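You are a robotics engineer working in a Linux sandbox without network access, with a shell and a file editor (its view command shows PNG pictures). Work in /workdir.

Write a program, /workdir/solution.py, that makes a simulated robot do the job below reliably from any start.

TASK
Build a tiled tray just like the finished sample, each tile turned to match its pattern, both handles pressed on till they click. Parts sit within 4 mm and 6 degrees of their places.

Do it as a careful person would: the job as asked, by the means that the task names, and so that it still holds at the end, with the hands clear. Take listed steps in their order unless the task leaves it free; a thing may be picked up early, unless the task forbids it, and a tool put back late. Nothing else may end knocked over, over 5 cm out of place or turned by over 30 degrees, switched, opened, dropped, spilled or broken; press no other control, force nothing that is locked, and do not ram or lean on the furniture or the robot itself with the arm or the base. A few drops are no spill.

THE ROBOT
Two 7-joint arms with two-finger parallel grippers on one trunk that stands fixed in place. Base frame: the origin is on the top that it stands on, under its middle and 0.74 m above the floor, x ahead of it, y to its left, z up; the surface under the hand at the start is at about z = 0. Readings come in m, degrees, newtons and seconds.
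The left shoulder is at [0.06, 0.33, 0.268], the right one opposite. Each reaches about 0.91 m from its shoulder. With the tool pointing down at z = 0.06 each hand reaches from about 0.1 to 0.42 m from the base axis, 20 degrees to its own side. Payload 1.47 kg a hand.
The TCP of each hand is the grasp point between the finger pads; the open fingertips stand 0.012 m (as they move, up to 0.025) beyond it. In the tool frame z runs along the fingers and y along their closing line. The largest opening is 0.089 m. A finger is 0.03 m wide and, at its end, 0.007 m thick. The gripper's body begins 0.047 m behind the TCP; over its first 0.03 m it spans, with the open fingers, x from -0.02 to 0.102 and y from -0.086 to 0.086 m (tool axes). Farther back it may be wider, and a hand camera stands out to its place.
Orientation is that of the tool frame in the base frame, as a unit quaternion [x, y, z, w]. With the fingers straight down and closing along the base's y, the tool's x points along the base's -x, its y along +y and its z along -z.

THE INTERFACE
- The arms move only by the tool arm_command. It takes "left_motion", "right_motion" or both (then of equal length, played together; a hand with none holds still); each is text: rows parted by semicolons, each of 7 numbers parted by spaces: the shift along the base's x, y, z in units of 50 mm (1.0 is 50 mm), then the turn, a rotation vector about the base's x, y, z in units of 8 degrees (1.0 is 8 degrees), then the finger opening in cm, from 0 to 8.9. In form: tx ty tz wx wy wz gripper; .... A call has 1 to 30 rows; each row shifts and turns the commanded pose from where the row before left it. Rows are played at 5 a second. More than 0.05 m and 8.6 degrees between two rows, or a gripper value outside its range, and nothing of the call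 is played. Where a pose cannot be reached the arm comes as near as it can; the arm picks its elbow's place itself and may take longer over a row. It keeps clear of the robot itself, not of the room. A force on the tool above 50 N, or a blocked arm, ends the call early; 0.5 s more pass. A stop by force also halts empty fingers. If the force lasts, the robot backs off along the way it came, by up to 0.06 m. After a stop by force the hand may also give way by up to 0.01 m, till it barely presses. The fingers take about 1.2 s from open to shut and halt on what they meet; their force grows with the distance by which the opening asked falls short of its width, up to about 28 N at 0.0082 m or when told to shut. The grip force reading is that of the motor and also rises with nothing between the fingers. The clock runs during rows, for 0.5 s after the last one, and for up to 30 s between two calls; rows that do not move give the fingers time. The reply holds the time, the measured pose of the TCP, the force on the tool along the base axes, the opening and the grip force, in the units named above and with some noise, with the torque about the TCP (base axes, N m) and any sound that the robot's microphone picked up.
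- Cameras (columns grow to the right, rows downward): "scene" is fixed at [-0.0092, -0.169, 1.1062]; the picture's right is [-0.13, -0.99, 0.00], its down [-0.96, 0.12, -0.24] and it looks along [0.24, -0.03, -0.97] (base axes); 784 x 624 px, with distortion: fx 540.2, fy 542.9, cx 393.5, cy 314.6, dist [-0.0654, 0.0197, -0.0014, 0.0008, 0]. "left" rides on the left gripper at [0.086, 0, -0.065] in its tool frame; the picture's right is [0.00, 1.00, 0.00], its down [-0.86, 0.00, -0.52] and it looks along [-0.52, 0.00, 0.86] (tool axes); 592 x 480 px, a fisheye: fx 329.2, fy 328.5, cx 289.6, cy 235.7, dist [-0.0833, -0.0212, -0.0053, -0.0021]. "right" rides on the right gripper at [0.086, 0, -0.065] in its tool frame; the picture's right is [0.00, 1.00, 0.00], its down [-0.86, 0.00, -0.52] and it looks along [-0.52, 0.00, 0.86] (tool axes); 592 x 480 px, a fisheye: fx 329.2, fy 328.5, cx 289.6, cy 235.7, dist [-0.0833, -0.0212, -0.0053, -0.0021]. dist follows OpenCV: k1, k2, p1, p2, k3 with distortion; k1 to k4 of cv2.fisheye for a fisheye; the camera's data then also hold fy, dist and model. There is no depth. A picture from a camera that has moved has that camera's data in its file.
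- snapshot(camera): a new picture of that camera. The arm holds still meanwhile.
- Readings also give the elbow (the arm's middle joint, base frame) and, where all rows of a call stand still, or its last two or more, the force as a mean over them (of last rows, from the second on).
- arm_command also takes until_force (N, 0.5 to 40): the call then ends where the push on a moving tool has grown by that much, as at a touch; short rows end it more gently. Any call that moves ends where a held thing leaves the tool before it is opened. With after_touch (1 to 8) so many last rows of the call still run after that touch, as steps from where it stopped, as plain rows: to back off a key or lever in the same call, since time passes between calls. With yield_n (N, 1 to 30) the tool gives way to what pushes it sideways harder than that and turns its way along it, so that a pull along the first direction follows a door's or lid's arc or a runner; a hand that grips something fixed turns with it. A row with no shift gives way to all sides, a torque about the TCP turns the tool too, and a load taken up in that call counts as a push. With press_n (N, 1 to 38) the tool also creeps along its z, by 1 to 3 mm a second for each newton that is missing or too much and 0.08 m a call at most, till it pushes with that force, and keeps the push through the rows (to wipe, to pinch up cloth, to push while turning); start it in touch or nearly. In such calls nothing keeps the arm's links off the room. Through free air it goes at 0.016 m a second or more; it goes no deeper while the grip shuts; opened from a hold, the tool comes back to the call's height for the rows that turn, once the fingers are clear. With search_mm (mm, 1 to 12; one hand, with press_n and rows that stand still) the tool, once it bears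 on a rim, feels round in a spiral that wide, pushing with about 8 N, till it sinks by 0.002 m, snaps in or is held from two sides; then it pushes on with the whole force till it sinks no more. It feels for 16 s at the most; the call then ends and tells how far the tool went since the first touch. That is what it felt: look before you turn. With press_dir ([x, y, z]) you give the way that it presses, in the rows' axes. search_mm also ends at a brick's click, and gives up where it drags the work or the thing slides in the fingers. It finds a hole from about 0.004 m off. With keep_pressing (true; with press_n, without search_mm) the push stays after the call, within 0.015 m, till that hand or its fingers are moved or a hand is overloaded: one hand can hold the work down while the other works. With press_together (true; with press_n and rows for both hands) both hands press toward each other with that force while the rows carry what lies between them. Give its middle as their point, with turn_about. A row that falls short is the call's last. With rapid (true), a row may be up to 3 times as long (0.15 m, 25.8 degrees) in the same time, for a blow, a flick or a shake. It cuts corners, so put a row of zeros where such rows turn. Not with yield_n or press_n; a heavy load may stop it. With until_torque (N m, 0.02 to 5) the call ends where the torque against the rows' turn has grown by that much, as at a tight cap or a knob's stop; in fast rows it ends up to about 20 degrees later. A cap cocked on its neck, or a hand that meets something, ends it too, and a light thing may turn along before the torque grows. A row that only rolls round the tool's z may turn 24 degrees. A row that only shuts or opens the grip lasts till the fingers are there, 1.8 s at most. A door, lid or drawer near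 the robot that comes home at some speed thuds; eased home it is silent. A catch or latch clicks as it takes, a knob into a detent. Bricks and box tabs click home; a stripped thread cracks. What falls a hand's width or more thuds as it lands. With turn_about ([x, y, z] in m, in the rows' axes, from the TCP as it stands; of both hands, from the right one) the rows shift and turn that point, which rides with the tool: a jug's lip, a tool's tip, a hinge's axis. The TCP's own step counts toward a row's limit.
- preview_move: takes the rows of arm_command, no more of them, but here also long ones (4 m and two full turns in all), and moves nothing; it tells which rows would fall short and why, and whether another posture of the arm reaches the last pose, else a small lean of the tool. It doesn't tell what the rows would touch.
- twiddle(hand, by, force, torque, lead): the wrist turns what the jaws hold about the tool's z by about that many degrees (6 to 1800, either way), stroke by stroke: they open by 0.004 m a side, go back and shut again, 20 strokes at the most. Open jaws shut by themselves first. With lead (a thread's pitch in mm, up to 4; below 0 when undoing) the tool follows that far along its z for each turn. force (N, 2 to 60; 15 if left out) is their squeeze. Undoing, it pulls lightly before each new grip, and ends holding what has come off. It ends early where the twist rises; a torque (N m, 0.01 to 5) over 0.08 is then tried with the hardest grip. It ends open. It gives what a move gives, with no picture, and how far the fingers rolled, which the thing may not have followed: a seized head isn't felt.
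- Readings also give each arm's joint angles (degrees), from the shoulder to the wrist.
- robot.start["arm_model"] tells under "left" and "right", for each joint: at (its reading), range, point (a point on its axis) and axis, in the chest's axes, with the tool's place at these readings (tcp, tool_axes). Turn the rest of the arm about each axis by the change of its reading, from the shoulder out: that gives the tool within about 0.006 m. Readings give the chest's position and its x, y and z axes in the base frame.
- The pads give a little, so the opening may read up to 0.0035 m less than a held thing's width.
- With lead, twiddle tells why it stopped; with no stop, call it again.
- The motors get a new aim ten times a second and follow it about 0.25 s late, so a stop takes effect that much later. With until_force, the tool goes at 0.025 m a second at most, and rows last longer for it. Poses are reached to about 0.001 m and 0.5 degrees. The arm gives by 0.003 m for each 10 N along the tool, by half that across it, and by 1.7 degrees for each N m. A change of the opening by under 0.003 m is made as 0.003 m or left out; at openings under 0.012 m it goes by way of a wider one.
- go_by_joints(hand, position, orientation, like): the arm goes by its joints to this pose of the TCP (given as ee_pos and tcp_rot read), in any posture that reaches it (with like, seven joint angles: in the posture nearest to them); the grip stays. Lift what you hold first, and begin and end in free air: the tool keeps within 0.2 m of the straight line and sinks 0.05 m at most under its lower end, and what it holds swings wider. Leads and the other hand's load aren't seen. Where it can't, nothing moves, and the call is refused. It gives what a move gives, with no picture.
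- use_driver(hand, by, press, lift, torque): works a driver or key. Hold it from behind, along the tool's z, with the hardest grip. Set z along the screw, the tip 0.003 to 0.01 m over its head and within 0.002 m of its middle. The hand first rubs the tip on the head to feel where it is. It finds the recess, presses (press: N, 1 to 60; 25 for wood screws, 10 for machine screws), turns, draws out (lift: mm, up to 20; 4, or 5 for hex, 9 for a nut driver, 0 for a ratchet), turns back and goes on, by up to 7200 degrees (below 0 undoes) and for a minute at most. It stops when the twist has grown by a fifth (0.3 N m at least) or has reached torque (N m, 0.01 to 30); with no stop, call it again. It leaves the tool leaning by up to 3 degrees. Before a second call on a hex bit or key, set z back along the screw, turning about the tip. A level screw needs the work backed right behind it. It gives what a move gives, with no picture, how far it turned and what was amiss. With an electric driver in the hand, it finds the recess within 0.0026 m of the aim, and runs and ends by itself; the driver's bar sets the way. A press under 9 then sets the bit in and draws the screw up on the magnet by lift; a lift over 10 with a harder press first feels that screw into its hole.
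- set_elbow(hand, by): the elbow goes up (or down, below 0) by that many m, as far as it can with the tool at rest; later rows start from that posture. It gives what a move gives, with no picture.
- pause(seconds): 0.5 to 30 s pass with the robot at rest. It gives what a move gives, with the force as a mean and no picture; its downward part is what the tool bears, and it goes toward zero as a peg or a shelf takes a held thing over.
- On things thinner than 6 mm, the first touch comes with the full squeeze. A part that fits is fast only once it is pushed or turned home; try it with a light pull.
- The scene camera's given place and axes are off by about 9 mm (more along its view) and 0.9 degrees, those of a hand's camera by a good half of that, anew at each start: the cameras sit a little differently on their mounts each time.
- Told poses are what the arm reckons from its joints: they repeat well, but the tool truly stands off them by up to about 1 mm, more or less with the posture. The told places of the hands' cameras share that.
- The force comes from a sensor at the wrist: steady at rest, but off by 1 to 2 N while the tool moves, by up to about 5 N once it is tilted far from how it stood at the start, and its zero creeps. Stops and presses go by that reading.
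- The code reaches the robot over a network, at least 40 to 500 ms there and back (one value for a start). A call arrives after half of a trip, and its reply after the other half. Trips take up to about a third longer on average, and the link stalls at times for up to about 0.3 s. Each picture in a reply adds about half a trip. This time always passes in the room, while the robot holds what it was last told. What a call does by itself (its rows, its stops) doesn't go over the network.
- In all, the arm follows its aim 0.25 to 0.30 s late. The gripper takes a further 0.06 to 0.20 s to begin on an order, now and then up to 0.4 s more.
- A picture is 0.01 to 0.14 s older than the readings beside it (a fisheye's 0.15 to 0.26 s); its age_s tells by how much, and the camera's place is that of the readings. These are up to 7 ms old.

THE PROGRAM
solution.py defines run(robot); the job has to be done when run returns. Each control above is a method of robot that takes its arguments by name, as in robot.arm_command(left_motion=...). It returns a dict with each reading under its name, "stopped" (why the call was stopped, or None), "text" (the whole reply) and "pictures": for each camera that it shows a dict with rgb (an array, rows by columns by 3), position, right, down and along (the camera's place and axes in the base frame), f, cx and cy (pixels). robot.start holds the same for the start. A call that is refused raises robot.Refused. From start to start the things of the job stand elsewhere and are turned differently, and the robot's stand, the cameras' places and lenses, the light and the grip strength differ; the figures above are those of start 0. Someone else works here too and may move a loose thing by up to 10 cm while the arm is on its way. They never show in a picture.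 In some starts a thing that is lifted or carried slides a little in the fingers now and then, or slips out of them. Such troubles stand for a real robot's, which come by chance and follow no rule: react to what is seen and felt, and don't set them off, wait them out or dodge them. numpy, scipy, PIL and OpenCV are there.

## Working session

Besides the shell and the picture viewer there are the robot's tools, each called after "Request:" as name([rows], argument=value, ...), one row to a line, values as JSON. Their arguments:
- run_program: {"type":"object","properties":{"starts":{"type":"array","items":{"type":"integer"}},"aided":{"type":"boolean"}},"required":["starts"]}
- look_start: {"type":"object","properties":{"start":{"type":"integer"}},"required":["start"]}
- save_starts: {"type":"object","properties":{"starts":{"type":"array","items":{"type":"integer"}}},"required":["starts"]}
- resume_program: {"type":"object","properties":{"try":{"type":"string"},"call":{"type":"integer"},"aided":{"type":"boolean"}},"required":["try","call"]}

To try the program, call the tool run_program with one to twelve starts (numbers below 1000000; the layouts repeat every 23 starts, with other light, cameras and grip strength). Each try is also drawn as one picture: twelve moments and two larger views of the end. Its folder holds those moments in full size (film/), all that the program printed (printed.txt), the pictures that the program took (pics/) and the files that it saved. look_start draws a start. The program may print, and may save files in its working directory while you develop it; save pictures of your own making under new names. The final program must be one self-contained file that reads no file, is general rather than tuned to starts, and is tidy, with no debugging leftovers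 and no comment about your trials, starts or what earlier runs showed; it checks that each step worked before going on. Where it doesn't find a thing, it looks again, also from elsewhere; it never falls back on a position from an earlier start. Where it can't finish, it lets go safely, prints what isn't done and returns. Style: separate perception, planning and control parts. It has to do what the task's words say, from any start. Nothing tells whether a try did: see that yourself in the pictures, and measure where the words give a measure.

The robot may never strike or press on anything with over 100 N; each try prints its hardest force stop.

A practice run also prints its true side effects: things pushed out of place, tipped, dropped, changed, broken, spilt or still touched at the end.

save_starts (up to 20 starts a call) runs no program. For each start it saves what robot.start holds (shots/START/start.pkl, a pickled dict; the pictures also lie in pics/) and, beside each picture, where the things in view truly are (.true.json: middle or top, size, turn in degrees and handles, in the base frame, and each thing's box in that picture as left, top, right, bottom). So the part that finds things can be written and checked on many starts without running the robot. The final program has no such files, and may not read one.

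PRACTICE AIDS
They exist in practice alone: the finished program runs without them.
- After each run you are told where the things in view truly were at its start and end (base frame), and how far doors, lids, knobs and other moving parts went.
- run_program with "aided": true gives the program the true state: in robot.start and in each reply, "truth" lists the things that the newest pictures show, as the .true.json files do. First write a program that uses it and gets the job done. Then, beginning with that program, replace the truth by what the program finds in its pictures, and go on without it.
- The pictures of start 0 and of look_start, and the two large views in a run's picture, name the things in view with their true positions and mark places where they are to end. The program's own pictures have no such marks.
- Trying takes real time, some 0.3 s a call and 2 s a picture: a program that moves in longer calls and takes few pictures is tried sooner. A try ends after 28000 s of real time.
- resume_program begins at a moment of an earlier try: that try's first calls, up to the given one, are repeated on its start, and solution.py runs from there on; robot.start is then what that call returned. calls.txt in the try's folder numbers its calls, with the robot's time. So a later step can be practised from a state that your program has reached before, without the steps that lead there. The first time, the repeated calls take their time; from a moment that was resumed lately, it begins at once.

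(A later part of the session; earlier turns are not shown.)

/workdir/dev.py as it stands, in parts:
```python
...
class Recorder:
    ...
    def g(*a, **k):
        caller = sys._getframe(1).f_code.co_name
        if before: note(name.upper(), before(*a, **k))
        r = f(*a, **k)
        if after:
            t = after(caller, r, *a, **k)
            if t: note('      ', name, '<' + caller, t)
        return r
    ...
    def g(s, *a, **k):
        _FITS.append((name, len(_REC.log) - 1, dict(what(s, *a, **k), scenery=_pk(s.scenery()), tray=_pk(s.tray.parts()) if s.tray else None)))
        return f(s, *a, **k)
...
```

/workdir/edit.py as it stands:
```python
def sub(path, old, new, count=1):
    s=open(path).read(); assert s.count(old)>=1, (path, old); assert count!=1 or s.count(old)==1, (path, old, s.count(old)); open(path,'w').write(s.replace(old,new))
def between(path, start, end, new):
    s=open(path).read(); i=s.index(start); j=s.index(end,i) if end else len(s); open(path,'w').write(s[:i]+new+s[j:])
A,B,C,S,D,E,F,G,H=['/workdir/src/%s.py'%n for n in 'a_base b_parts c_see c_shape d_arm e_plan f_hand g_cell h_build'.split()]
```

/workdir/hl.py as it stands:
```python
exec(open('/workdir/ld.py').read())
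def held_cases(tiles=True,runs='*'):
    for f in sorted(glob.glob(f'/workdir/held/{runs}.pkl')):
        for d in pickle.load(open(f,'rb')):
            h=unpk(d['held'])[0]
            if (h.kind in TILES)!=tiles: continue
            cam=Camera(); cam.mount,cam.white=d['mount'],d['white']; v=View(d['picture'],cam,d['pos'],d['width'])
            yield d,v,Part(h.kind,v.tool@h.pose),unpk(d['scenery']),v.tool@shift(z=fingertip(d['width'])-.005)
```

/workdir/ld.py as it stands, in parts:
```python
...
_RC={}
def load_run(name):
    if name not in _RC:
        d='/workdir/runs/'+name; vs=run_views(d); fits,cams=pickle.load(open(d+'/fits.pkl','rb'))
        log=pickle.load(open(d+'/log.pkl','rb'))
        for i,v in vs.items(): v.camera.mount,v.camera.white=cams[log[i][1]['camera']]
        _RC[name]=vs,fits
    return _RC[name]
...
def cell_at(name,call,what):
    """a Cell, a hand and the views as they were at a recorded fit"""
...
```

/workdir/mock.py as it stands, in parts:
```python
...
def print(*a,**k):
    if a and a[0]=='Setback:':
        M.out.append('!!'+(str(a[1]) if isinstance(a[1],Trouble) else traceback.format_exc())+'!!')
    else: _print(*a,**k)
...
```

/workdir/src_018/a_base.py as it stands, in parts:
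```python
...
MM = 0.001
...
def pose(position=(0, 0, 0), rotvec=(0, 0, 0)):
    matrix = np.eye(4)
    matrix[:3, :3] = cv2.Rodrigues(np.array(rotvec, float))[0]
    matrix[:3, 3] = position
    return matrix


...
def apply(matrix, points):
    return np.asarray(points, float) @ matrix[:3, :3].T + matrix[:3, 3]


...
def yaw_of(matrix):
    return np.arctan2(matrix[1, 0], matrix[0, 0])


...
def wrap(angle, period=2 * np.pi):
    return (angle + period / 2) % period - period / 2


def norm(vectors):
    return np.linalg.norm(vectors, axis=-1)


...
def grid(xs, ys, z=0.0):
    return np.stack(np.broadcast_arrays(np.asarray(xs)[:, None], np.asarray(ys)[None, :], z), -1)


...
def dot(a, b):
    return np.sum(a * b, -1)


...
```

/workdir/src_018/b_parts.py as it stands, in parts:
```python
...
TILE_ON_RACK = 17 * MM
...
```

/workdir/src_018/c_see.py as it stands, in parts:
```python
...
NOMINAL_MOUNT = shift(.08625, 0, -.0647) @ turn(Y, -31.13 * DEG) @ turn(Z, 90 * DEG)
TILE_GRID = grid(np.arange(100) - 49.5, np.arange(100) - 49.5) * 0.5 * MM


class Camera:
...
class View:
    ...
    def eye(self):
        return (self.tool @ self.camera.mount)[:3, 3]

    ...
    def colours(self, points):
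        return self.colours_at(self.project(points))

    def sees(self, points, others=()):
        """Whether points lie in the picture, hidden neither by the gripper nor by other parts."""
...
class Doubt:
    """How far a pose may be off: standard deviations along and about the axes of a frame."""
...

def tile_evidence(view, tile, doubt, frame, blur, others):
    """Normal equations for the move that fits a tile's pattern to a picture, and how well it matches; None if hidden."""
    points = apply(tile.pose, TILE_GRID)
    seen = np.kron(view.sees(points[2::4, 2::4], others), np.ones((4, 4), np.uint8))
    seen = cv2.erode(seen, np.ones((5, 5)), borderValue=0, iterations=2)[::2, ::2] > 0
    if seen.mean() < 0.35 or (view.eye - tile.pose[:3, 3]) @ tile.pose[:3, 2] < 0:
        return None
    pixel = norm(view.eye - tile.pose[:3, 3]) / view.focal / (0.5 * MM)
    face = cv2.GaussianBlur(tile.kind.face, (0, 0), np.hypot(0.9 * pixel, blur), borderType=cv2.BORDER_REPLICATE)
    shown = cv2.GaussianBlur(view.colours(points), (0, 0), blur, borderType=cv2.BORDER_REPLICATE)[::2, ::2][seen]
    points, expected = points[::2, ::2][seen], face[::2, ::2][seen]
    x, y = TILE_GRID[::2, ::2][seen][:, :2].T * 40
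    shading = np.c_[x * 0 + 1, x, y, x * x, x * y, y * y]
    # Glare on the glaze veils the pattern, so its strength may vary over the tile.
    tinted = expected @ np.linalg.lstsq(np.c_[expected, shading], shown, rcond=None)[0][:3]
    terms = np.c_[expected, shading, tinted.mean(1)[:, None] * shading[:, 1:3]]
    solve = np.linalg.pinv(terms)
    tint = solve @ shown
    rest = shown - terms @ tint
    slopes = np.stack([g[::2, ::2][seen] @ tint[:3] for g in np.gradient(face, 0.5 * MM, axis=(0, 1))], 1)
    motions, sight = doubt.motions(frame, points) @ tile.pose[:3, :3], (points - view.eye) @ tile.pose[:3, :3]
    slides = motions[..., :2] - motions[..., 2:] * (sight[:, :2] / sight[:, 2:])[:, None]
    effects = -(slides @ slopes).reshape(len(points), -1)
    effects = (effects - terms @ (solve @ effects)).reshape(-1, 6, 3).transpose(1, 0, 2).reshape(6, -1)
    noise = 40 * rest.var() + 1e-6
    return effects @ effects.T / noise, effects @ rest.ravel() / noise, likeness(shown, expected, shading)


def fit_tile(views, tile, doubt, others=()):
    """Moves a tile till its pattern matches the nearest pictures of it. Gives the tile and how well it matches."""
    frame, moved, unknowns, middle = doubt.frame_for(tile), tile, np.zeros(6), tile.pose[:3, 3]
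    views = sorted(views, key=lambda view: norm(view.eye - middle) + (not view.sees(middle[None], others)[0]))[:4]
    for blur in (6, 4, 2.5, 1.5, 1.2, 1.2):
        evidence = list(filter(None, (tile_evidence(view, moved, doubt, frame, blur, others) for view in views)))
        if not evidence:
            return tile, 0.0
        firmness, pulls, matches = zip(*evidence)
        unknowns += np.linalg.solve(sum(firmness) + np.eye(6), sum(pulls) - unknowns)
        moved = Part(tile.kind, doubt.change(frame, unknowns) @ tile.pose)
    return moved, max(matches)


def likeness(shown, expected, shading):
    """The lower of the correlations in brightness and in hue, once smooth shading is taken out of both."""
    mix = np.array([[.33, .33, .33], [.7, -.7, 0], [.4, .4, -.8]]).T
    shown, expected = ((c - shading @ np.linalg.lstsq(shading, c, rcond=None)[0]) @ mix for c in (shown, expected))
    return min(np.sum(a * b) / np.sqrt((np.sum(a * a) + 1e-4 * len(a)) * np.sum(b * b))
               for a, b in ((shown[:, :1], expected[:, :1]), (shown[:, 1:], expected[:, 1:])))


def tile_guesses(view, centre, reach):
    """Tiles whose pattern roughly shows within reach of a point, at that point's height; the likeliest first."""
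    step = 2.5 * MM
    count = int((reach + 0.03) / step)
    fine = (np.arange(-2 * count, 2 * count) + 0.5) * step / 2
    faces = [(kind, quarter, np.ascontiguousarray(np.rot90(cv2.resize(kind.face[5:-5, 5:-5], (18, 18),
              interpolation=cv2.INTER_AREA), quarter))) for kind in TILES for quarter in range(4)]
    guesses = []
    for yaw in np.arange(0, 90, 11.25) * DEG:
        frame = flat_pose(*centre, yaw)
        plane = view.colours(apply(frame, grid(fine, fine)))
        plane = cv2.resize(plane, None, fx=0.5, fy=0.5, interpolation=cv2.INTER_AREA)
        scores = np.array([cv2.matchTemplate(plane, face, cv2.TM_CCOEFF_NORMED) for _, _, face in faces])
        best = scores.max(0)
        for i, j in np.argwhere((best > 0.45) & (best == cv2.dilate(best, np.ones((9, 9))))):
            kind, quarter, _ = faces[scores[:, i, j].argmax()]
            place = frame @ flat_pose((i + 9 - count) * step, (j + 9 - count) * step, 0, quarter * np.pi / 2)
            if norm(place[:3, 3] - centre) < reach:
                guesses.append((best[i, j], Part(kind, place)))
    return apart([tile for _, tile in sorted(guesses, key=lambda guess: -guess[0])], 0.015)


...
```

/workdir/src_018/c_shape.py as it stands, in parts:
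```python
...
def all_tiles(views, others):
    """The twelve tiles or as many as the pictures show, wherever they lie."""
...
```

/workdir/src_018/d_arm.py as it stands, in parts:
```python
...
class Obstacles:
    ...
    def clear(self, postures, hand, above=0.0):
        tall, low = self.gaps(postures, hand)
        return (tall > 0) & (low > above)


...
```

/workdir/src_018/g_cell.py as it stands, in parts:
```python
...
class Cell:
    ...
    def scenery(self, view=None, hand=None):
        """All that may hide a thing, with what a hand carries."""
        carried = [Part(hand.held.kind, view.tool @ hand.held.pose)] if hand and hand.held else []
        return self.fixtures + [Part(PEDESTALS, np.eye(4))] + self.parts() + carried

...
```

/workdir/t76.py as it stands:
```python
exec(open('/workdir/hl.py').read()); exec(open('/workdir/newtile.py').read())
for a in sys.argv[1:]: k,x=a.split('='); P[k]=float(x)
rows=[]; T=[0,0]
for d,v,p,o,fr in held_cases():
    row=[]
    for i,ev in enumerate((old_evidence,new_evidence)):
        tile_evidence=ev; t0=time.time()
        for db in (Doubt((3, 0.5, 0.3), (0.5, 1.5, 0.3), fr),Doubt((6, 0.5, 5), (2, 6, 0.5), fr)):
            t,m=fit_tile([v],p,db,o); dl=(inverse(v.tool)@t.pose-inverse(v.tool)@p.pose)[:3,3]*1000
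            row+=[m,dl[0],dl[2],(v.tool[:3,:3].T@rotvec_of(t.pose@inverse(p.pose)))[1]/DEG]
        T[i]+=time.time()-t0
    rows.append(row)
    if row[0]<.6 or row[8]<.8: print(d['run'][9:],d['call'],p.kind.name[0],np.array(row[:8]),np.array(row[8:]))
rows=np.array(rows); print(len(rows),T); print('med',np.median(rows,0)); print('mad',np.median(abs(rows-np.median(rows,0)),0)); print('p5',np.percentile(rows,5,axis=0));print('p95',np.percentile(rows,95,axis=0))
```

```bash
cd /workdir; sed -i 's/for i,ev in enumerate((old_evidence,new_evidence)):/for i,ev in enumerate((new_evidence,)):/; s/if row\[0\]<.6 or row\[8\]<.8: .*/if row[0]<.75: out+=" %s:%d %.2f,%.1f,%.1f"%(d["run"][9:],d["call"],row[0],row[1],row[6])/; s/^rows=\[\];/out=""; rows=[];/' t76.py; echo 'print(out)' >> t76.py; (for a in "hp=1 hpk=0.7" "hp=0.5 hpk=0.7" "hp=1 hpk=0.7 loc=3" ; do echo $a; python3 t76.py $a; done > o1.txt) & (for a in "hp=1 hpk=0.7 floor=0.03" "hp=1 hpk=0.7 eps=1e-6" "hp=0.5 hpk=1 loc=3 floor=.05"; do echo $a; python3 t76.py $a; done > o2.txt); wait; cat o1.txt o2.txt; cat t64.py
```

```text
hp=1 hpk=0.7
158 [15.159379243850708, 0]
med [ 0.94  0.13  0.04 -0.03  0.94 -0.    0.17 -0.06]
mad [0.01 0.25 0.09 0.12 0.01 0.33 0.27 0.14]
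p5 [ 0.69 -0.54 -0.23 -0.37  0.7  -0.72 -0.55 -0.45]
p95 [0.96 0.8  0.43 0.36 0.97 0.84 1.3  0.3 ]
 25:147 0.73,0.3,-0.6 25:187 0.65,4.5,2.8 25:693 0.69,0.4,0.3 25:732 0.72,-0.6,-0.5 25:790 0.70,0.5,0.2 25:829 0.69,1.4,-0.1 25:845 0.62,0.6,-0.2 25:861 0.61,-0.1,-0.5 25:920 0.60,0.3,-0.8 25:1043 -0.03,-1.5,9.6 25:1082 -0.04,-2.2,5.2 25:1129 0.45,0.2,6.4 33:319 0.70,0.3,0.5
hp=0.5 hpk=0.7
158 [15.099992036819458, 0]
med [ 0.93  0.12  0.04 -0.03  0.93 -0.01  0.17 -0.05]
mad [0.02 0.25 0.09 0.13 0.01 0.31 0.26 0.13]
p5 [ 0.7  -0.52 -0.23 -0.35  0.71 -0.72 -0.53 -0.42]
p95 [0.96 0.8  0.45 0.38 0.96 0.85 1.32 0.37]
 25:147 0.73,0.3,-0.4 25:187 0.64,4.5,2.9 25:693 0.71,0.4,0.4 25:732 0.72,-0.5,-0.5 25:790 0.71,0.5,0.4 25:829 0.71,1.3,0.1 25:845 0.64,0.6,-0.3 25:861 0.63,-0.1,-0.5 25:920 0.61,0.3,-1.0 25:1043 -0.03,-1.6,7.1 25:1082 -0.03,-2.0,5.0 25:1129 0.45,0.2,5.8 33:319 0.70,0.3,0.5
hp=1 hpk=0.7 loc=3
158 [14.715251684188843, 0]
med [ 0.95  0.14  0.04 -0.03  0.95 -0.01  0.15 -0.07]
mad [0.01 0.24 0.1  0.13 0.01 0.31 0.27 0.13]
p5 [ 0.73 -0.51 -0.23 -0.38  0.74 -0.74 -0.54 -0.44]
p95 [0.97 0.8  0.43 0.34 0.97 0.82 1.29 0.32]
 25:187 0.70,4.4,2.8 25:790 0.74,0.5,0.3 25:829 0.74,1.4,-0.0 25:845 0.68,0.6,-0.1 25:861 0.67,-0.1,-0.4 25:920 0.65,0.3,-0.8 25:1043 0.04,0.0,8.6 25:1082 -0.03,-1.8,4.7 25:1129 0.50,0.2,5.4 33:319 0.70,0.3,0.5
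hp=1 hpk=0.7 floor=0.03
158 [15.056649446487427, 0]
med [ 0.94  0.12  0.04 -0.03  0.94  0.    0.17 -0.06]
mad [0.01 0.26 0.1  0.13 0.01 0.33 0.27 0.14]
p5 [ 0.69 -0.52 -0.24 -0.38  0.7  -0.73 -0.56 -0.43]
p95 [0.96 0.8  0.49 0.37 0.97 0.85 1.3  0.36]
 25:147 0.73,0.3,-0.6 25:187 0.66,4.4,2.8 25:693 0.71,0.4,0.3 25:732 0.72,-0.5,-0.5 25:790 0.70,0.5,0.2 25:829 0.69,1.4,-0.1 25:845 0.62,0.6,-0.2 25:861 0.62,-0.1,-0.5 25:920 0.60,0.4,-1.0 25:1043 -0.05,-1.9,10.0 25:1082 -0.04,-2.3,6.2 25:1129 0.45,0.2,6.4 33:319 0.70,0.3,0.5
hp=1 hpk=0.7 eps=1e-6
158 [14.946885585784912, 0]
med [ 0.94  0.13  0.04 -0.03  0.94 -0.    0.17 -0.06]
mad [0.01 0.25 0.09 0.12 0.01 0.33 0.27 0.14]
p5 [ 0.69 -0.54 -0.23 -0.37  0.7  -0.72 -0.55 -0.45]
p95 [0.96 0.8  0.43 0.36 0.97 0.84 1.3  0.3 ]
 25:147 0.73,0.3,-0.6 25:187 0.65,4.5,2.8 25:693 0.69,0.4,0.3 25:732 0.72,-0.6,-0.5 25:790 0.70,0.5,0.2 25:829 0.69,1.4,-0.1 25:845 0.63,0.6,-0.2 25:861 0.62,-0.1,-0.5 25:920 0.60,0.3,-0.8 25:1043 -0.03,-1.5,9.6 25:1082 -0.04,-2.2,5.2 25:1129 0.45,0.2,6.4 33:319 0.70,0.3,0.5
hp=0.5 hpk=1 loc=3 floor=.05
158 [14.978182315826416, 0]
med [ 0.95  0.12  0.04 -0.03  0.95  0.01  0.14 -0.06]
mad [0.01 0.26 0.1  0.13 0.01 0.3  0.27 0.12]
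p5 [ 0.74 -0.49 -0.25 -0.37  0.74 -0.73 -0.53 -0.43]
p95 [0.97 0.8  0.5  0.37 0.97 0.84 1.3  0.35]
 25:187 0.71,4.4,2.9 25:790 0.75,0.5,0.3 25:829 0.74,1.4,-0.0 25:845 0.68,0.6,-0.1 25:861 0.67,-0.1,-0.5 25:920 0.66,0.4,-0.9 25:1043 0.02,-0.3,8.2 25:1082 -0.04,-2.0,4.9 25:1129 0.50,0.2,6.0 33:319 0.70,0.3,0.5
exec(open('/workdir/ld.py').read())
# all surveys of a run with the present code
for name in sys.argv[1:]:
    vs,fits=load_run(name); prev=[]
    calls=[c for n,c,f in fits if n=='take_stock']
    for call in calls[:int(os.environ.get("N",99))]:
        c,h,views=cell_at(name,call,'take_stock'); t=time.time()
        before=sum(1 for s in c.tray.slots if s.part) if c.tray else 0
        miss=c.take_stock(views,[])
        odd=[show(p) for p in c.loose if tilt_of(p.pose)>1*DEG and p.kind in TILES or (p.kind in TILES and min(abs(p.pose[2,3]-z) for z in (.009,.017))>.0015) or in_the_way([c.tray.bottom.pose],p,.002)]
        print(name[9:],call,'slots',before,'->',sum(1 for s in c.tray.slots if s.part),'miss',miss,'%.0fs'%(time.time()-t),odd,[round(tilt_of(p.pose)/DEG) for p in c.loose if p.kind not in TILES],flush=True)
    _RC.clear()
```

```bash
cd /workdir; cat > e1.py <<'E'
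exec(open('/workdir/edit.py').read())
between(C,'def tile_evidence(','def fit_tile(','''def tile_evidence(view, tile, doubt, frame, blur, others):
    """Normal equations for the move that fits a tile's pattern to a picture, and how well it matches; None if hidden.

    Glare and shadows change the pattern's contrast from spot to spot, so only fine detail is compared, and locally.
    """
    points = apply(tile.pose, TILE_GRID)
    seen = np.kron(view.sees(points[2::4, 2::4], others), np.ones((4, 4), np.uint8))
    seen = np.float32(cv2.erode(seen, np.ones((5, 5)), borderValue=0, iterations=2)[::2, ::2, None])
    if seen.mean() < 0.35 or (view.eye - tile.pose[:3, 3]) @ tile.pose[:3, 2] < 0:
        return None
    spread = np.hypot(0.9 * norm(view.eye - tile.pose[:3, 3]) / view.focal / (0.5 * MM), blur)
    face = cv2.GaussianBlur(tile.kind.face, (0, 0), spread, borderType=cv2.BORDER_REPLICATE)
    shown = cv2.GaussianBlur(view.colours(points), (0, 0), blur, borderType=cv2.BORDER_REPLICATE)

    def around(values, reach):
        sums = cv2.GaussianBlur(np.float32(np.dstack([values * seen, seen])), (0, 0), reach, borderType=cv2.BORDER_CONSTANT)
        return sums[..., :-1] / (sums[..., -1:] + 1e-6)

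    def detail(values):
        return (values - around(values, 1 + 0.8 * spread)) * seen

    def product(a, b):
        return around(dot(a, b)[..., None], 3 + spread)

    expected, shown = detail(face[::2, ::2]), detail(shown[::2, ::2])
    tint = np.linalg.lstsq(expected.reshape(-1, 3), shown.reshape(-1, 3), rcond=None)[0]
    tinted = expected @ tint
    contrast = np.maximum(product(tinted, shown) / (product(tinted, tinted) + 1e-6), 0.05)
    rest = shown - contrast * tinted
    noise = product(rest, rest)
    slopes = np.stack([g[::2, ::2] @ tint * contrast for g in np.gradient(face, 0.5 * MM, axis=(0, 1))], 2)
    points = points[::2, ::2].reshape(-1, 3)
    motions, sight = doubt.motions(frame, points) @ tile.pose[:3, :3], (points - view.eye) @ tile.pose[:3, :3]
    slides = motions[..., :2] - motions[..., 2:] * (sight[:, :2] / sight[:, 2:])[:, None]
    effects = np.moveaxis(detail(-(slides @ slopes.reshape(-1, 2, 3)).reshape(50, 50, 18)).reshape(50, 50, 6, 3), 2, 0)
    weighted = (effects / (25 * noise + 2 * noise.mean() + 1e-6)).reshape(6, -1)
    expected, shown = expected @ BRIGHTNESS_AND_HUE, shown @ BRIGHTNESS_AND_HUE
    energy = product(expected, expected) * seen
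    likeness = product(shown, expected) / np.sqrt((product(shown, shown) + 1e-5) * (energy + 1e-6))
    return weighted @ effects.reshape(6, -1).T, weighted @ rest.ravel(), np.average(likeness, weights=energy)


''')
between(C,'def likeness(','def tile_guesses(','')
sub(C,'''TILE_GRID = grid(np.arange(100) - 49.5, np.arange(100) - 49.5) * 0.5 * MM
''','''TILE_GRID = grid(np.arange(100) - 49.5, np.arange(100) - 49.5) * 0.5 * MM
BRIGHTNESS_AND_HUE = np.float32([[.33, .33, .33], [.7, -.7, 0], [.4, .4, -.8]]).T
''')
E
cat edit.py; python3 e1.py; grep -n "def fit_tile" src/c_see.py; grep -c "def tile_guesses" src/c_see.py
cat > t77.py <<'E'
exec(open('/workdir/ld.py').read())
src=open('/workdir/src_018/c_see.py').read(); new_ev=tile_evidence
exec(src[src.index('def tile_evidence('):src.index('def fit_tile(')]); exec(src[src.index('def likeness('):src.index('def tile_guesses(')]); old_ev=tile_evidence
for name in sys.argv[1:]:
    vs,fits=load_run(name); calls=[c for n,c,f in fits if n=='take_stock']; res=[]
    for call in (calls[0],calls[len(calls)//2]):
        c,h,views=cell_at(name,call,'take_stock'); c.loose=[]
        if c.tray:
            for s in c.tray.tiles: s.part=None
        others=c.scenery(); tile_evidence=old_ev; true=all_tiles(views,others)
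        for view in views[:7]:
            for guess in tile_guesses(view, np.append(view.eye[:2], TILE_ON_RACK), 0.3):
                row=[]
                for tile_evidence in (old_ev,new_ev):
                    t,m=fit_tile([view], guess, Doubt((5, 5, 4), (3, 3, 10)), others)
                    row+=[m,any(k.kind is t.kind and norm(k.pose[:2,3]-t.pose[:2,3])<.008 and abs(wrap(yaw_of(k.pose)-yaw_of(t.pose)))<.1 for k in true)]
                res.append(row)
    res=np.array(res,float)
    for i in (0,2):
        ok=res[:,i+1]>0; print(name[9:],'old' if i==0 else 'new','true',ok.sum(),np.percentile(res[ok,i],(5,15,50)),(res[ok,i]>.78).sum(),(res[ok,i]>.7).sum(),'false',np.sort(res[~ok,i])[-5:],flush=True)
    _RC.clear()
E
(python3 t77.py 018_start25 018_start33 018_start17 > o1.txt 2>&1 &  python3 t77.py 018_start43 018_start24 018_start26 018_start32 > o2.txt 2>&1; wait); cat o1.txt o2.txt
```

```text
Shell command timed out.
Tool interaction exceeded 880.0 seconds.
```

```bash

```

```text
(no output)
```

```bash
pkill -f t77.py; ps aux | grep python | head; cd /workdir; ls; wc -l src/*; grep -n "BRIGHTNESS_AND_HUE\|def fit_tile\|def tile_guesses\|def likeness" src/c_see.py; cat o1.txt o2.txt | head -50
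```

```text
agent     9600  0.0  0.0   4320  2648 ?        S    02:33   0:00 grep python
__pycache__
build.sh
cal4.pkl
cam0.py
cams.pkl
dev.py
e1.py
edit.py
exp1.py
exp2.py
held
hl.py
k0.py
k1.py
k2.py
lay.py
ld.py
mkworld.py
mock.py
mont.py
montage.py
newtile.py
o1.txt
o2.txt
pics
pins.py
pp.pkl
proto.py
replay.py
runs
sample.pkl
shots
sol_016.py
sol_018.py
solution.py
src
src_008
src_009
src_014
src_016
src_018
start0
t1.py
t10.py
t11.py
t12.py
t13.py
t14.py
t15.py
t16.py
t17.py
t18.py
t19.py
t2.py
t20.py
t21.py
t22.py
t23.py
t24.py
t25.py
t26.py
t27.py
t28.py
t29.py
t29b.py
t3.py
t30.py
t31.py
t32.py
t33.py
t34.py
t35.py
t36.py
t37.py
t38.py
t39.py
t4.py
t40.py
t41.py
t42.py
t43.py
t44.py
t45.py
t46.py
t47.py
t48.py
t49.py
t5.py
t50.py
t51.py
t52.py
t53.py
t54.py
t55.py
t56.py
t57.py
t58.py
t59.py
t6.py
t60.py
t61.py
t62.py
t63.py
t64.py
t65.py
t66.py
t67.py
t68.py
t69.py
t7.py
t70.py
t71.py
t72.py
t73.py
t74.py
t75.py
t76.py
t77.py
t8.py
tb.sh
trf.sh
view
worlds.pkl
x1.py
x2.py
x3.py
x4.py
x5.py
x6.py
x7.py
xlib.py
   194 src/a_base.py
   133 src/b_parts.py
   237 src/c_see.py
   246 src/c_shape.py
   285 src/d_arm.py
   342 src/e_plan.py
   138 src/f_hand.py
   248 src/g_cell.py
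   504 src/h_build.py
  2327 total
7:BRIGHTNESS_AND_HUE = np.float32([[.33, .33, .33], [.7, -.7, 0], [.4, .4, -.8]]).T
134:    expected, shown = expected @ BRIGHTNESS_AND_HUE, shown @ BRIGHTNESS_AND_HUE
140:def fit_tile(views, tile, doubt, others=()):
154:def tile_guesses(view, centre, reach):
25 old true 71 [0.93 0.94 0.97] 69 70 false [0.59 0.59 0.59 0.6  0.64]
25 new true 71 [0.87 0.9  0.93] 70 70 false [0.63 0.63 0.64 0.64 0.64]
43 old true 61 [0.91 0.95 0.96] 59 59 false [0.57 0.58 0.58 0.59 0.59]
43 new true 61 [0.81 0.9  0.93] 59 59 false [0.63 0.63 0.63 0.63 0.64]
```

```bash
cd /workdir; cat src/a_base.py src/b_parts.py
```

```text
"""Builds the tiled tray: long rails, twelve tiles, short rails, two handles.

The file has five parts: geometry, what is known of the parts, perception, planning and control.
Lengths are in metres and angles in radians unless a name says otherwise. Poses are 4 x 4 matrices.
"""
import functools
import itertools
import re

import cv2
import numpy as np
from numpy.linalg import inv as inverse
from scipy.optimize import least_squares
from scipy.sparse.csgraph import dijkstra
from scipy.spatial.transform import Rotation

# ======================================================================================
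# Geometry
# ======================================================================================

MM = 0.001
DEG = np.pi / 180
X, Y, Z = np.eye(3)


def pose(position=(0, 0, 0), rotvec=(0, 0, 0)):
    matrix = np.eye(4)
    matrix[:3, :3] = cv2.Rodrigues(np.array(rotvec, float))[0]
    matrix[:3, 3] = position
    return matrix


def shift(x=0.0, y=0.0, z=0.0):
    return pose((x, y, z))


def turn(axis, angle):
    return pose(rotvec=axis * angle)


def flat_pose(x, y, z, yaw):
    return pose((x, y, z), (0, 0, yaw))


def apply(matrix, points):
    return np.asarray(points, float) @ matrix[:3, :3].T + matrix[:3, 3]


def rotvec_of(matrix):
    return Rotation.from_matrix(matrix[:3, :3]).as_rotvec()


def yaw_of(matrix):
    return np.arctan2(matrix[1, 0], matrix[0, 0])


def tilt_of(matrix):
    return np.arccos(np.clip(matrix[2, 2], -1, 1))


def wrap(angle, period=2 * np.pi):
    return (angle + period / 2) % period - period / 2


def norm(vectors):
    return np.linalg.norm(vectors, axis=-1)


def unit(vectors):
    return vectors / np.maximum(norm(vectors), 1e-12)[..., None]


def gap_between(a, b):
    """Distance and angle from pose a to pose b."""
    return norm(a[:3, 3] - b[:3, 3]), norm(rotvec_of(inverse(a) @ b))


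def blend(a, b, share):
    """The pose that lies that share of the straight way from a to b."""
    result = pose(rotvec=share * rotvec_of(b @ inverse(a))) @ a
    result[:3, 3] = a[:3, 3] + share * (b[:3, 3] - a[:3, 3])
    return result


def tool_pose(position, yaw, pitch=0.0):
    """Tool pointing down with its camera facing along yaw; pitch turns the camera's gaze downward."""
    return pose(position, (0, 0, yaw)) @ turn(Y, pitch + np.pi)


def grid(xs, ys, z=0.0):
    return np.stack(np.broadcast_arrays(np.asarray(xs)[:, None], np.asarray(ys)[None, :], z), -1)


def rotations(axis, angles):
    cross = np.cross(np.eye(3), axis)
    angles = np.asarray(angles)[..., None, None]
    return np.eye(3) + np.sin(angles) * cross + (1 - np.cos(angles)) * cross @ cross


def rotate(matrices, vectors):
    return (matrices @ np.asarray(vectors)[..., None])[..., 0]


def unrotate(matrices, vectors):
    return rotate(np.swapaxes(matrices, -1, -2), vectors)


def dot(a, b):
    return np.sum(a * b, -1)


def angle_about(axis, a, b):
    """The turn about an axis that takes a toward b."""
    return np.arctan2(dot(axis, np.cross(a, b)), dot(a, b) - dot(a, axis) * dot(b, axis))


def angles_giving(axis, a, b, product):
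    """Both turns of a about an axis after which its dot product with b is as asked (nan if none)."""
    along = dot(a, axis) * dot(b, axis)
    with np.errstate(invalid="ignore", divide="ignore"):
        spread = np.arccos((product - along) / (norm(np.cross(axis, a)) * norm(np.cross(axis, b))))
    return angle_about(axis, a, b) + spread, angle_about(axis, a, b) - spread


def beads(radius, *corners, step=0.04):
    """Spheres (x, y, z, radius) strung along a polyline."""
    corners = np.array(corners, float)
    lines = [np.linspace(a, b, int(norm(b - a) / step) + 1, endpoint=False) for a, b in zip(corners, corners[1:])]
    centres = np.vstack(lines + [corners[-1:]])
    return np.c_[centres, np.full(len(centres), radius)]


def moved_spheres(matrix, spheres):
    return np.c_[apply(matrix, spheres[:, :3]), spheres[:, 3]]


class Solid:
    """A convex prism: a counter-clockwise outline in the xy plane of a frame, drawn out along its z."""

    def __init__(self, frame, outline, length):
        outline = np.array(outline, float)
        count = len(outline)
        low, high = (apply(frame, np.c_[outline, np.full(count, z)]) for z in (-length / 2, length / 2))
        this, after = np.arange(count), np.roll(np.arange(count), -1)
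        self.frame, self.half = frame, np.append(abs(outline).max(0), length / 2)
        self.corners = np.vstack([low, high])
        self.normals = np.vstack([unit(np.cross(low[after] - low, frame[:3, 2])), -frame[:3, 2], frame[:3, 2]])
        self.offsets = dot(self.normals, np.vstack([low, low[:1], high[:1]]))
        self.edges = np.stack([np.vstack([low[after], low, high]), np.vstack([high[after], low[after], high[after]])], 1)
        self.faces = np.c_[np.tile(this, 3), np.r_[after, np.full(count, count), np.full(count, count + 1)]]

    def outline(self, eye):
        """The edges that bound the solid as seen from an eye, and the outward normals of their planes of sight."""
        facing = self.normals @ eye > self.offsets
        edges = self.edges[facing[self.faces[:, 0]] != facing[self.faces[:, 1]]]
        outward = unit(np.cross(edges[:, 0] - eye, edges[:, 1] - eye))
        return edges, outward * np.sign(outward @ (eye - self.frame[:3, 3]))[:, None]

    def overlaps(self, eye, points):
        """Whether the lines of sight through points meet the solid."""
        return ((points - eye) @ self.outline(eye)[1].T < 0).all(-1)

    def hides(self, eye, points):
        facing = self.normals @ eye > self.offsets
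        behind = (points @ self.normals[facing].T < self.offsets[facing] - 0.3 * MM).all(-1)
        return behind & self.overlaps(eye, points) & facing.any()


def block(xs, ys, zs, frame=np.eye(4)):
    """A box from its extents in mm."""
    centre, size = np.mean([xs, ys, zs], 1) * MM, np.ptp([xs, ys, zs], axis=1) * MM
    return Solid(frame @ shift(*centre), np.array([(1, 1), (-1, 1), (-1, -1), (1, -1)]) * size[:2] / 2, size[2])


def circle(x, y, radius, count=16):
    angles = np.arange(count) * 2 * np.pi / count
    return np.c_[x + radius * np.cos(angles), y + radius * np.sin(angles)]


def rod(a, b, diameter):
    """A round bar between two points with the same y, in mm."""
    a, b = np.array(a) * MM, np.array(b) * MM
    frame = pose((a + b) / 2, Y * np.arctan2(b[0] - a[0], b[2] - a[2]))
    return Solid(frame, circle(0, 0, 1.01 * diameter * MM / 2), norm(b - a))


def box_gaps(points, frames, halves):
    """Signed distances from points [..., 3] to boxes: [..., boxes]."""
    axes = frames[:, :3, :3]
    local = (points @ axes.transpose(1, 0, 2).reshape(3, -1)).reshape(*points.shape[:-1], -1, 3)
    beyond = abs(local - unrotate(axes, frames[:, :3, 3])) - halves
    return norm(np.maximum(beyond, 0)) + np.minimum(beyond.max(-1), 0)


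# ======================================================================================
# The parts, the finished tray, the gripper and the bench
# ======================================================================================

BLUE, GOLD, WHITE, RED = (.04, .12, .62), (.92, .66, .14), (.92, .92, .88), (.78, .16, .08)
GREEN, ORANGE, YELLOW = (.13, .42, .17), (.88, .45, .08), (.95, .80, .22)


def petal(x, y, degrees, start, end, half_width):
    outline = [(start + (end - start) * s, half_width * w)
               for s, w in ((0, 0), (.53, 1), (.84, .85), (1, 0), (.84, -.85), (.53, -1))]
    return np.array(outline) @ rotations(Z, degrees * DEG)[:2, :2].T + (x, y)


def stripe(x0, x1, y0=-30, y1=30):
    return np.array([(x0, y0), (x1, y0), (x1, y1), (x0, y1)], float)


def corner_pattern():
    shapes = [(BLUE, stripe(-30, 30)), (GOLD, stripe(13.4, 16.5, -30, 16.5)), (GOLD, stripe(-30, 16.5, 13.4, 16.5))]
    for degrees in (192.75, 225, 257.25):
        shapes += [(WHITE, petal(13, 13, degrees, 5.4, 39, 5.8)), (GOLD, petal(13, 13, degrees, 14.9, 30.8, 2.5))]
    return shapes + [(RED, circle(12.5, 12.5, 6, 48))]


def border_pattern():
    shapes = [(WHITE, stripe(-30, 30)), (GOLD, stripe(13.3, 30)), (BLUE, stripe(16.55, 30)),
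              (GREEN, stripe(-11, 9.9, -.42, .42))]
    shapes += [(GREEN, petal(9.9, 0, 180 + degrees, 3.4, 24.75, 3.75)) for degrees in (-66, -33, 33, 66)]
    shapes += [(RED, circle(-14.05 + y, -x, 2.87, 48)) for x, y in circle(0, 0, 4.48, 5)]
    return shapes + [(GOLD, circle(-14.05, 0, 2.47, 48))]


def flower_pattern():
    shapes = [(WHITE, stripe(-30, 30)), (YELLOW, circle(25.2, 0, 49, 96)), (ORANGE, petal(25.2, 0, 180, 8.4, 44.2, 5.3))]
    for degrees, length, half_width in ((25, 38, 4.7), (50, 28.9, 3.8), (75, 25.9, 3.6)):
        shapes += [(ORANGE, petal(25.2, 0, 180 + side * degrees, 8.4, length, half_width)) for side in (1, -1)]
    return shapes + [(colour, circle(25.2, 0, radius, 48)) for colour, radius in ((BLUE, 13), (WHITE, 7.8), (RED, 4.1))]


def painted(shapes):
    """A tile's face at two pixels a millimetre, indexed [x, y]."""
    face = np.zeros((500, 500, 3), np.float32)
    for colour, outline in shapes:
        cv2.fillPoly(face, [np.round(((outline[:, ::-1] + 25) * 10 - 0.5) * 16).astype(np.int32)], colour, shift=4)
    return cv2.resize(face, (100, 100), interpolation=cv2.INTER_AREA)


class Kind:
    """The shape and look of a sort of part, in its own frame: x along it, z up as it sits in the tray."""

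    def __init__(self, name, colour, plain, shiny=(), face=None):
        self.name, self.colour, self.face = name, colour, face
        self.plain, self.solids = plain, [*plain, *shiny]
        self.corners = np.vstack([solid.corners for solid in self.solids])
        self.length, self.width, self.height = np.ptp(self.corners, axis=0)


class Part:
    def __init__(self, kind, placement):
        self.kind, self.pose = kind, placement

    def corners(self):
        return apply(self.pose, self.kind.corners)

    def resting(self, height=0.0):
        """The same part with its lowest point at a height."""
        return Part(self.kind, shift(z=height - self.corners()[:, 2].min()) @ self.pose)


def boxes_of(parts, pins=True):
    solids = [(part.pose @ solid.frame, solid.half) for part in parts for solid in (part.kind.solids if pins else part.kind.plain)]
    return tuple(np.array(column) for column in zip(*solids))


def rail_kind(name, length, tongue):
    end = length / 2
    return Kind(name, "dark wood", [block((17 - end, end - 17), (-8, 8), (-10, 10)), block((-end, end), (-8, 8), tongue)])


def handle_kind():
    solids = [rod((-53, 0, 0), (53, 0, 0), 10.5)]
    for side in (1, -1):
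        solids += [rod((side * x0, 0, -z0), (side * x1, 0, -z1), diameter) for x0, z0, x1, z1, diameter in (
            (51.7, -0.2, 80.6, 8.8, 10.5), (78.5, 7.5, 85, 14, 10.5), (84.5, 12, 84.5, 25, 10.5), (84.5, 24, 84.5, 40, 16))]
    return Kind("handle", "black", solids)


TILE_BLOCK = block((-25, 25), (-25, 25), (-9, 0))
CORNER, BORDER, FLOWER = TILES = [Kind(name, "glaze", [TILE_BLOCK], face=painted(shapes)) for name, shapes in (
    ("corner tile", corner_pattern()), ("border tile", border_pattern()), ("flower tile", flower_pattern()))]
LONG_RAIL, SHORT_RAIL = RAILS = rail_kind("long rail", 235, (-10, 0)), rail_kind("short rail", 185, (0, 10))
HANDLE = handle_kind()
PIN_PLACES = [(x, y) for x in (109.5, -109.5) for y in (84.5, -84.5)]
PIN_TOP = 31 * MM
BOARD = Kind("tray bottom", "light wood", [block((-117.5, 117.5), (-92.5, 92.5), (-8, 0))],
             [rod((x, y, 0), (x, y, PIN_TOP / MM), 5) for x, y in PIN_PLACES])
TILE_ON_RACK = 17 * MM


def fingertip(opening):
    """How far the fingertips stand beyond the TCP: the fingers swing on links."""
    return np.sqrt(0.055 ** 2 - (opening / 2 - 0.009) ** 2) - 0.0293


def gripper_kind(opening):
    """The gripper in the tool frame, a little enlarged: what it hides from its camera."""
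    tip, half = fingertip(opening) / MM, opening / 2 / MM
    solids = [block((-30, 44), (-46, 46), (-150, -41))]
    for side in (1, -1):
        solids += [block((-17, 17), side * np.array([half - 1.5, half + out]), (tip - back, tip - front))
                   for out, front, back in ((10, -2, 20), (14, 12, 45), (26, 34, 60), (44, 48, 90))]
    return Kind("gripper", "black", solids)


# The bench, in a frame under the middle of the tile rack's width.
RACK_X = 0.33
BENCH_TOP = np.array([(-0.1, -0.865), (0.74, 0.17)])
RACK = Kind("rack", "light wood", [block((168, 490), (y - 16, y + 16), (0, 8)) for y in (-86, 0, 86)]
            + [block((325, 334), (-86, 86), (0, 8))])
SAMPLE = shift(0.606, -0.295, 0.1225) @ turn(Y, -55 * DEG) @ turn(Z, 90 * DEG)
FIXTURES = Kind("fixtures", "", [
    block((765, 1000), (-1200, 1500), (0, 1500)),    # back wall
    block((-600, 1000), (-1200, -890), (0, 1500)),   # side wall
    block((518, 690), (-432, -158), (0, 44)),        # the sample's stand
    block((-119, 119), (-94, 94), (-60, 21), SAMPLE),
    *(block((x - 8, x + 8), (-half, half), (20, top), SAMPLE) for x in (109.5, -109.5) for half, top in ((92, 54), (60, 66))),
    block((160, 480), (180, 500), (0, 55)),          # a board with food
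    block((100, 750), (500, 1500), (0, 170)),        # a pot and more beside it
    block((560, 750), (380, 1500), (0, 300))])       # a sign
PEDESTALS = Kind("arm bases and mast", "", [rod((x, y, 0), (x, y, height), diameter) for x, y, height, diameter in (
    (60, 330, 330, 100), (60, -330, 330, 100), (0, 0, 110, 100))])
```

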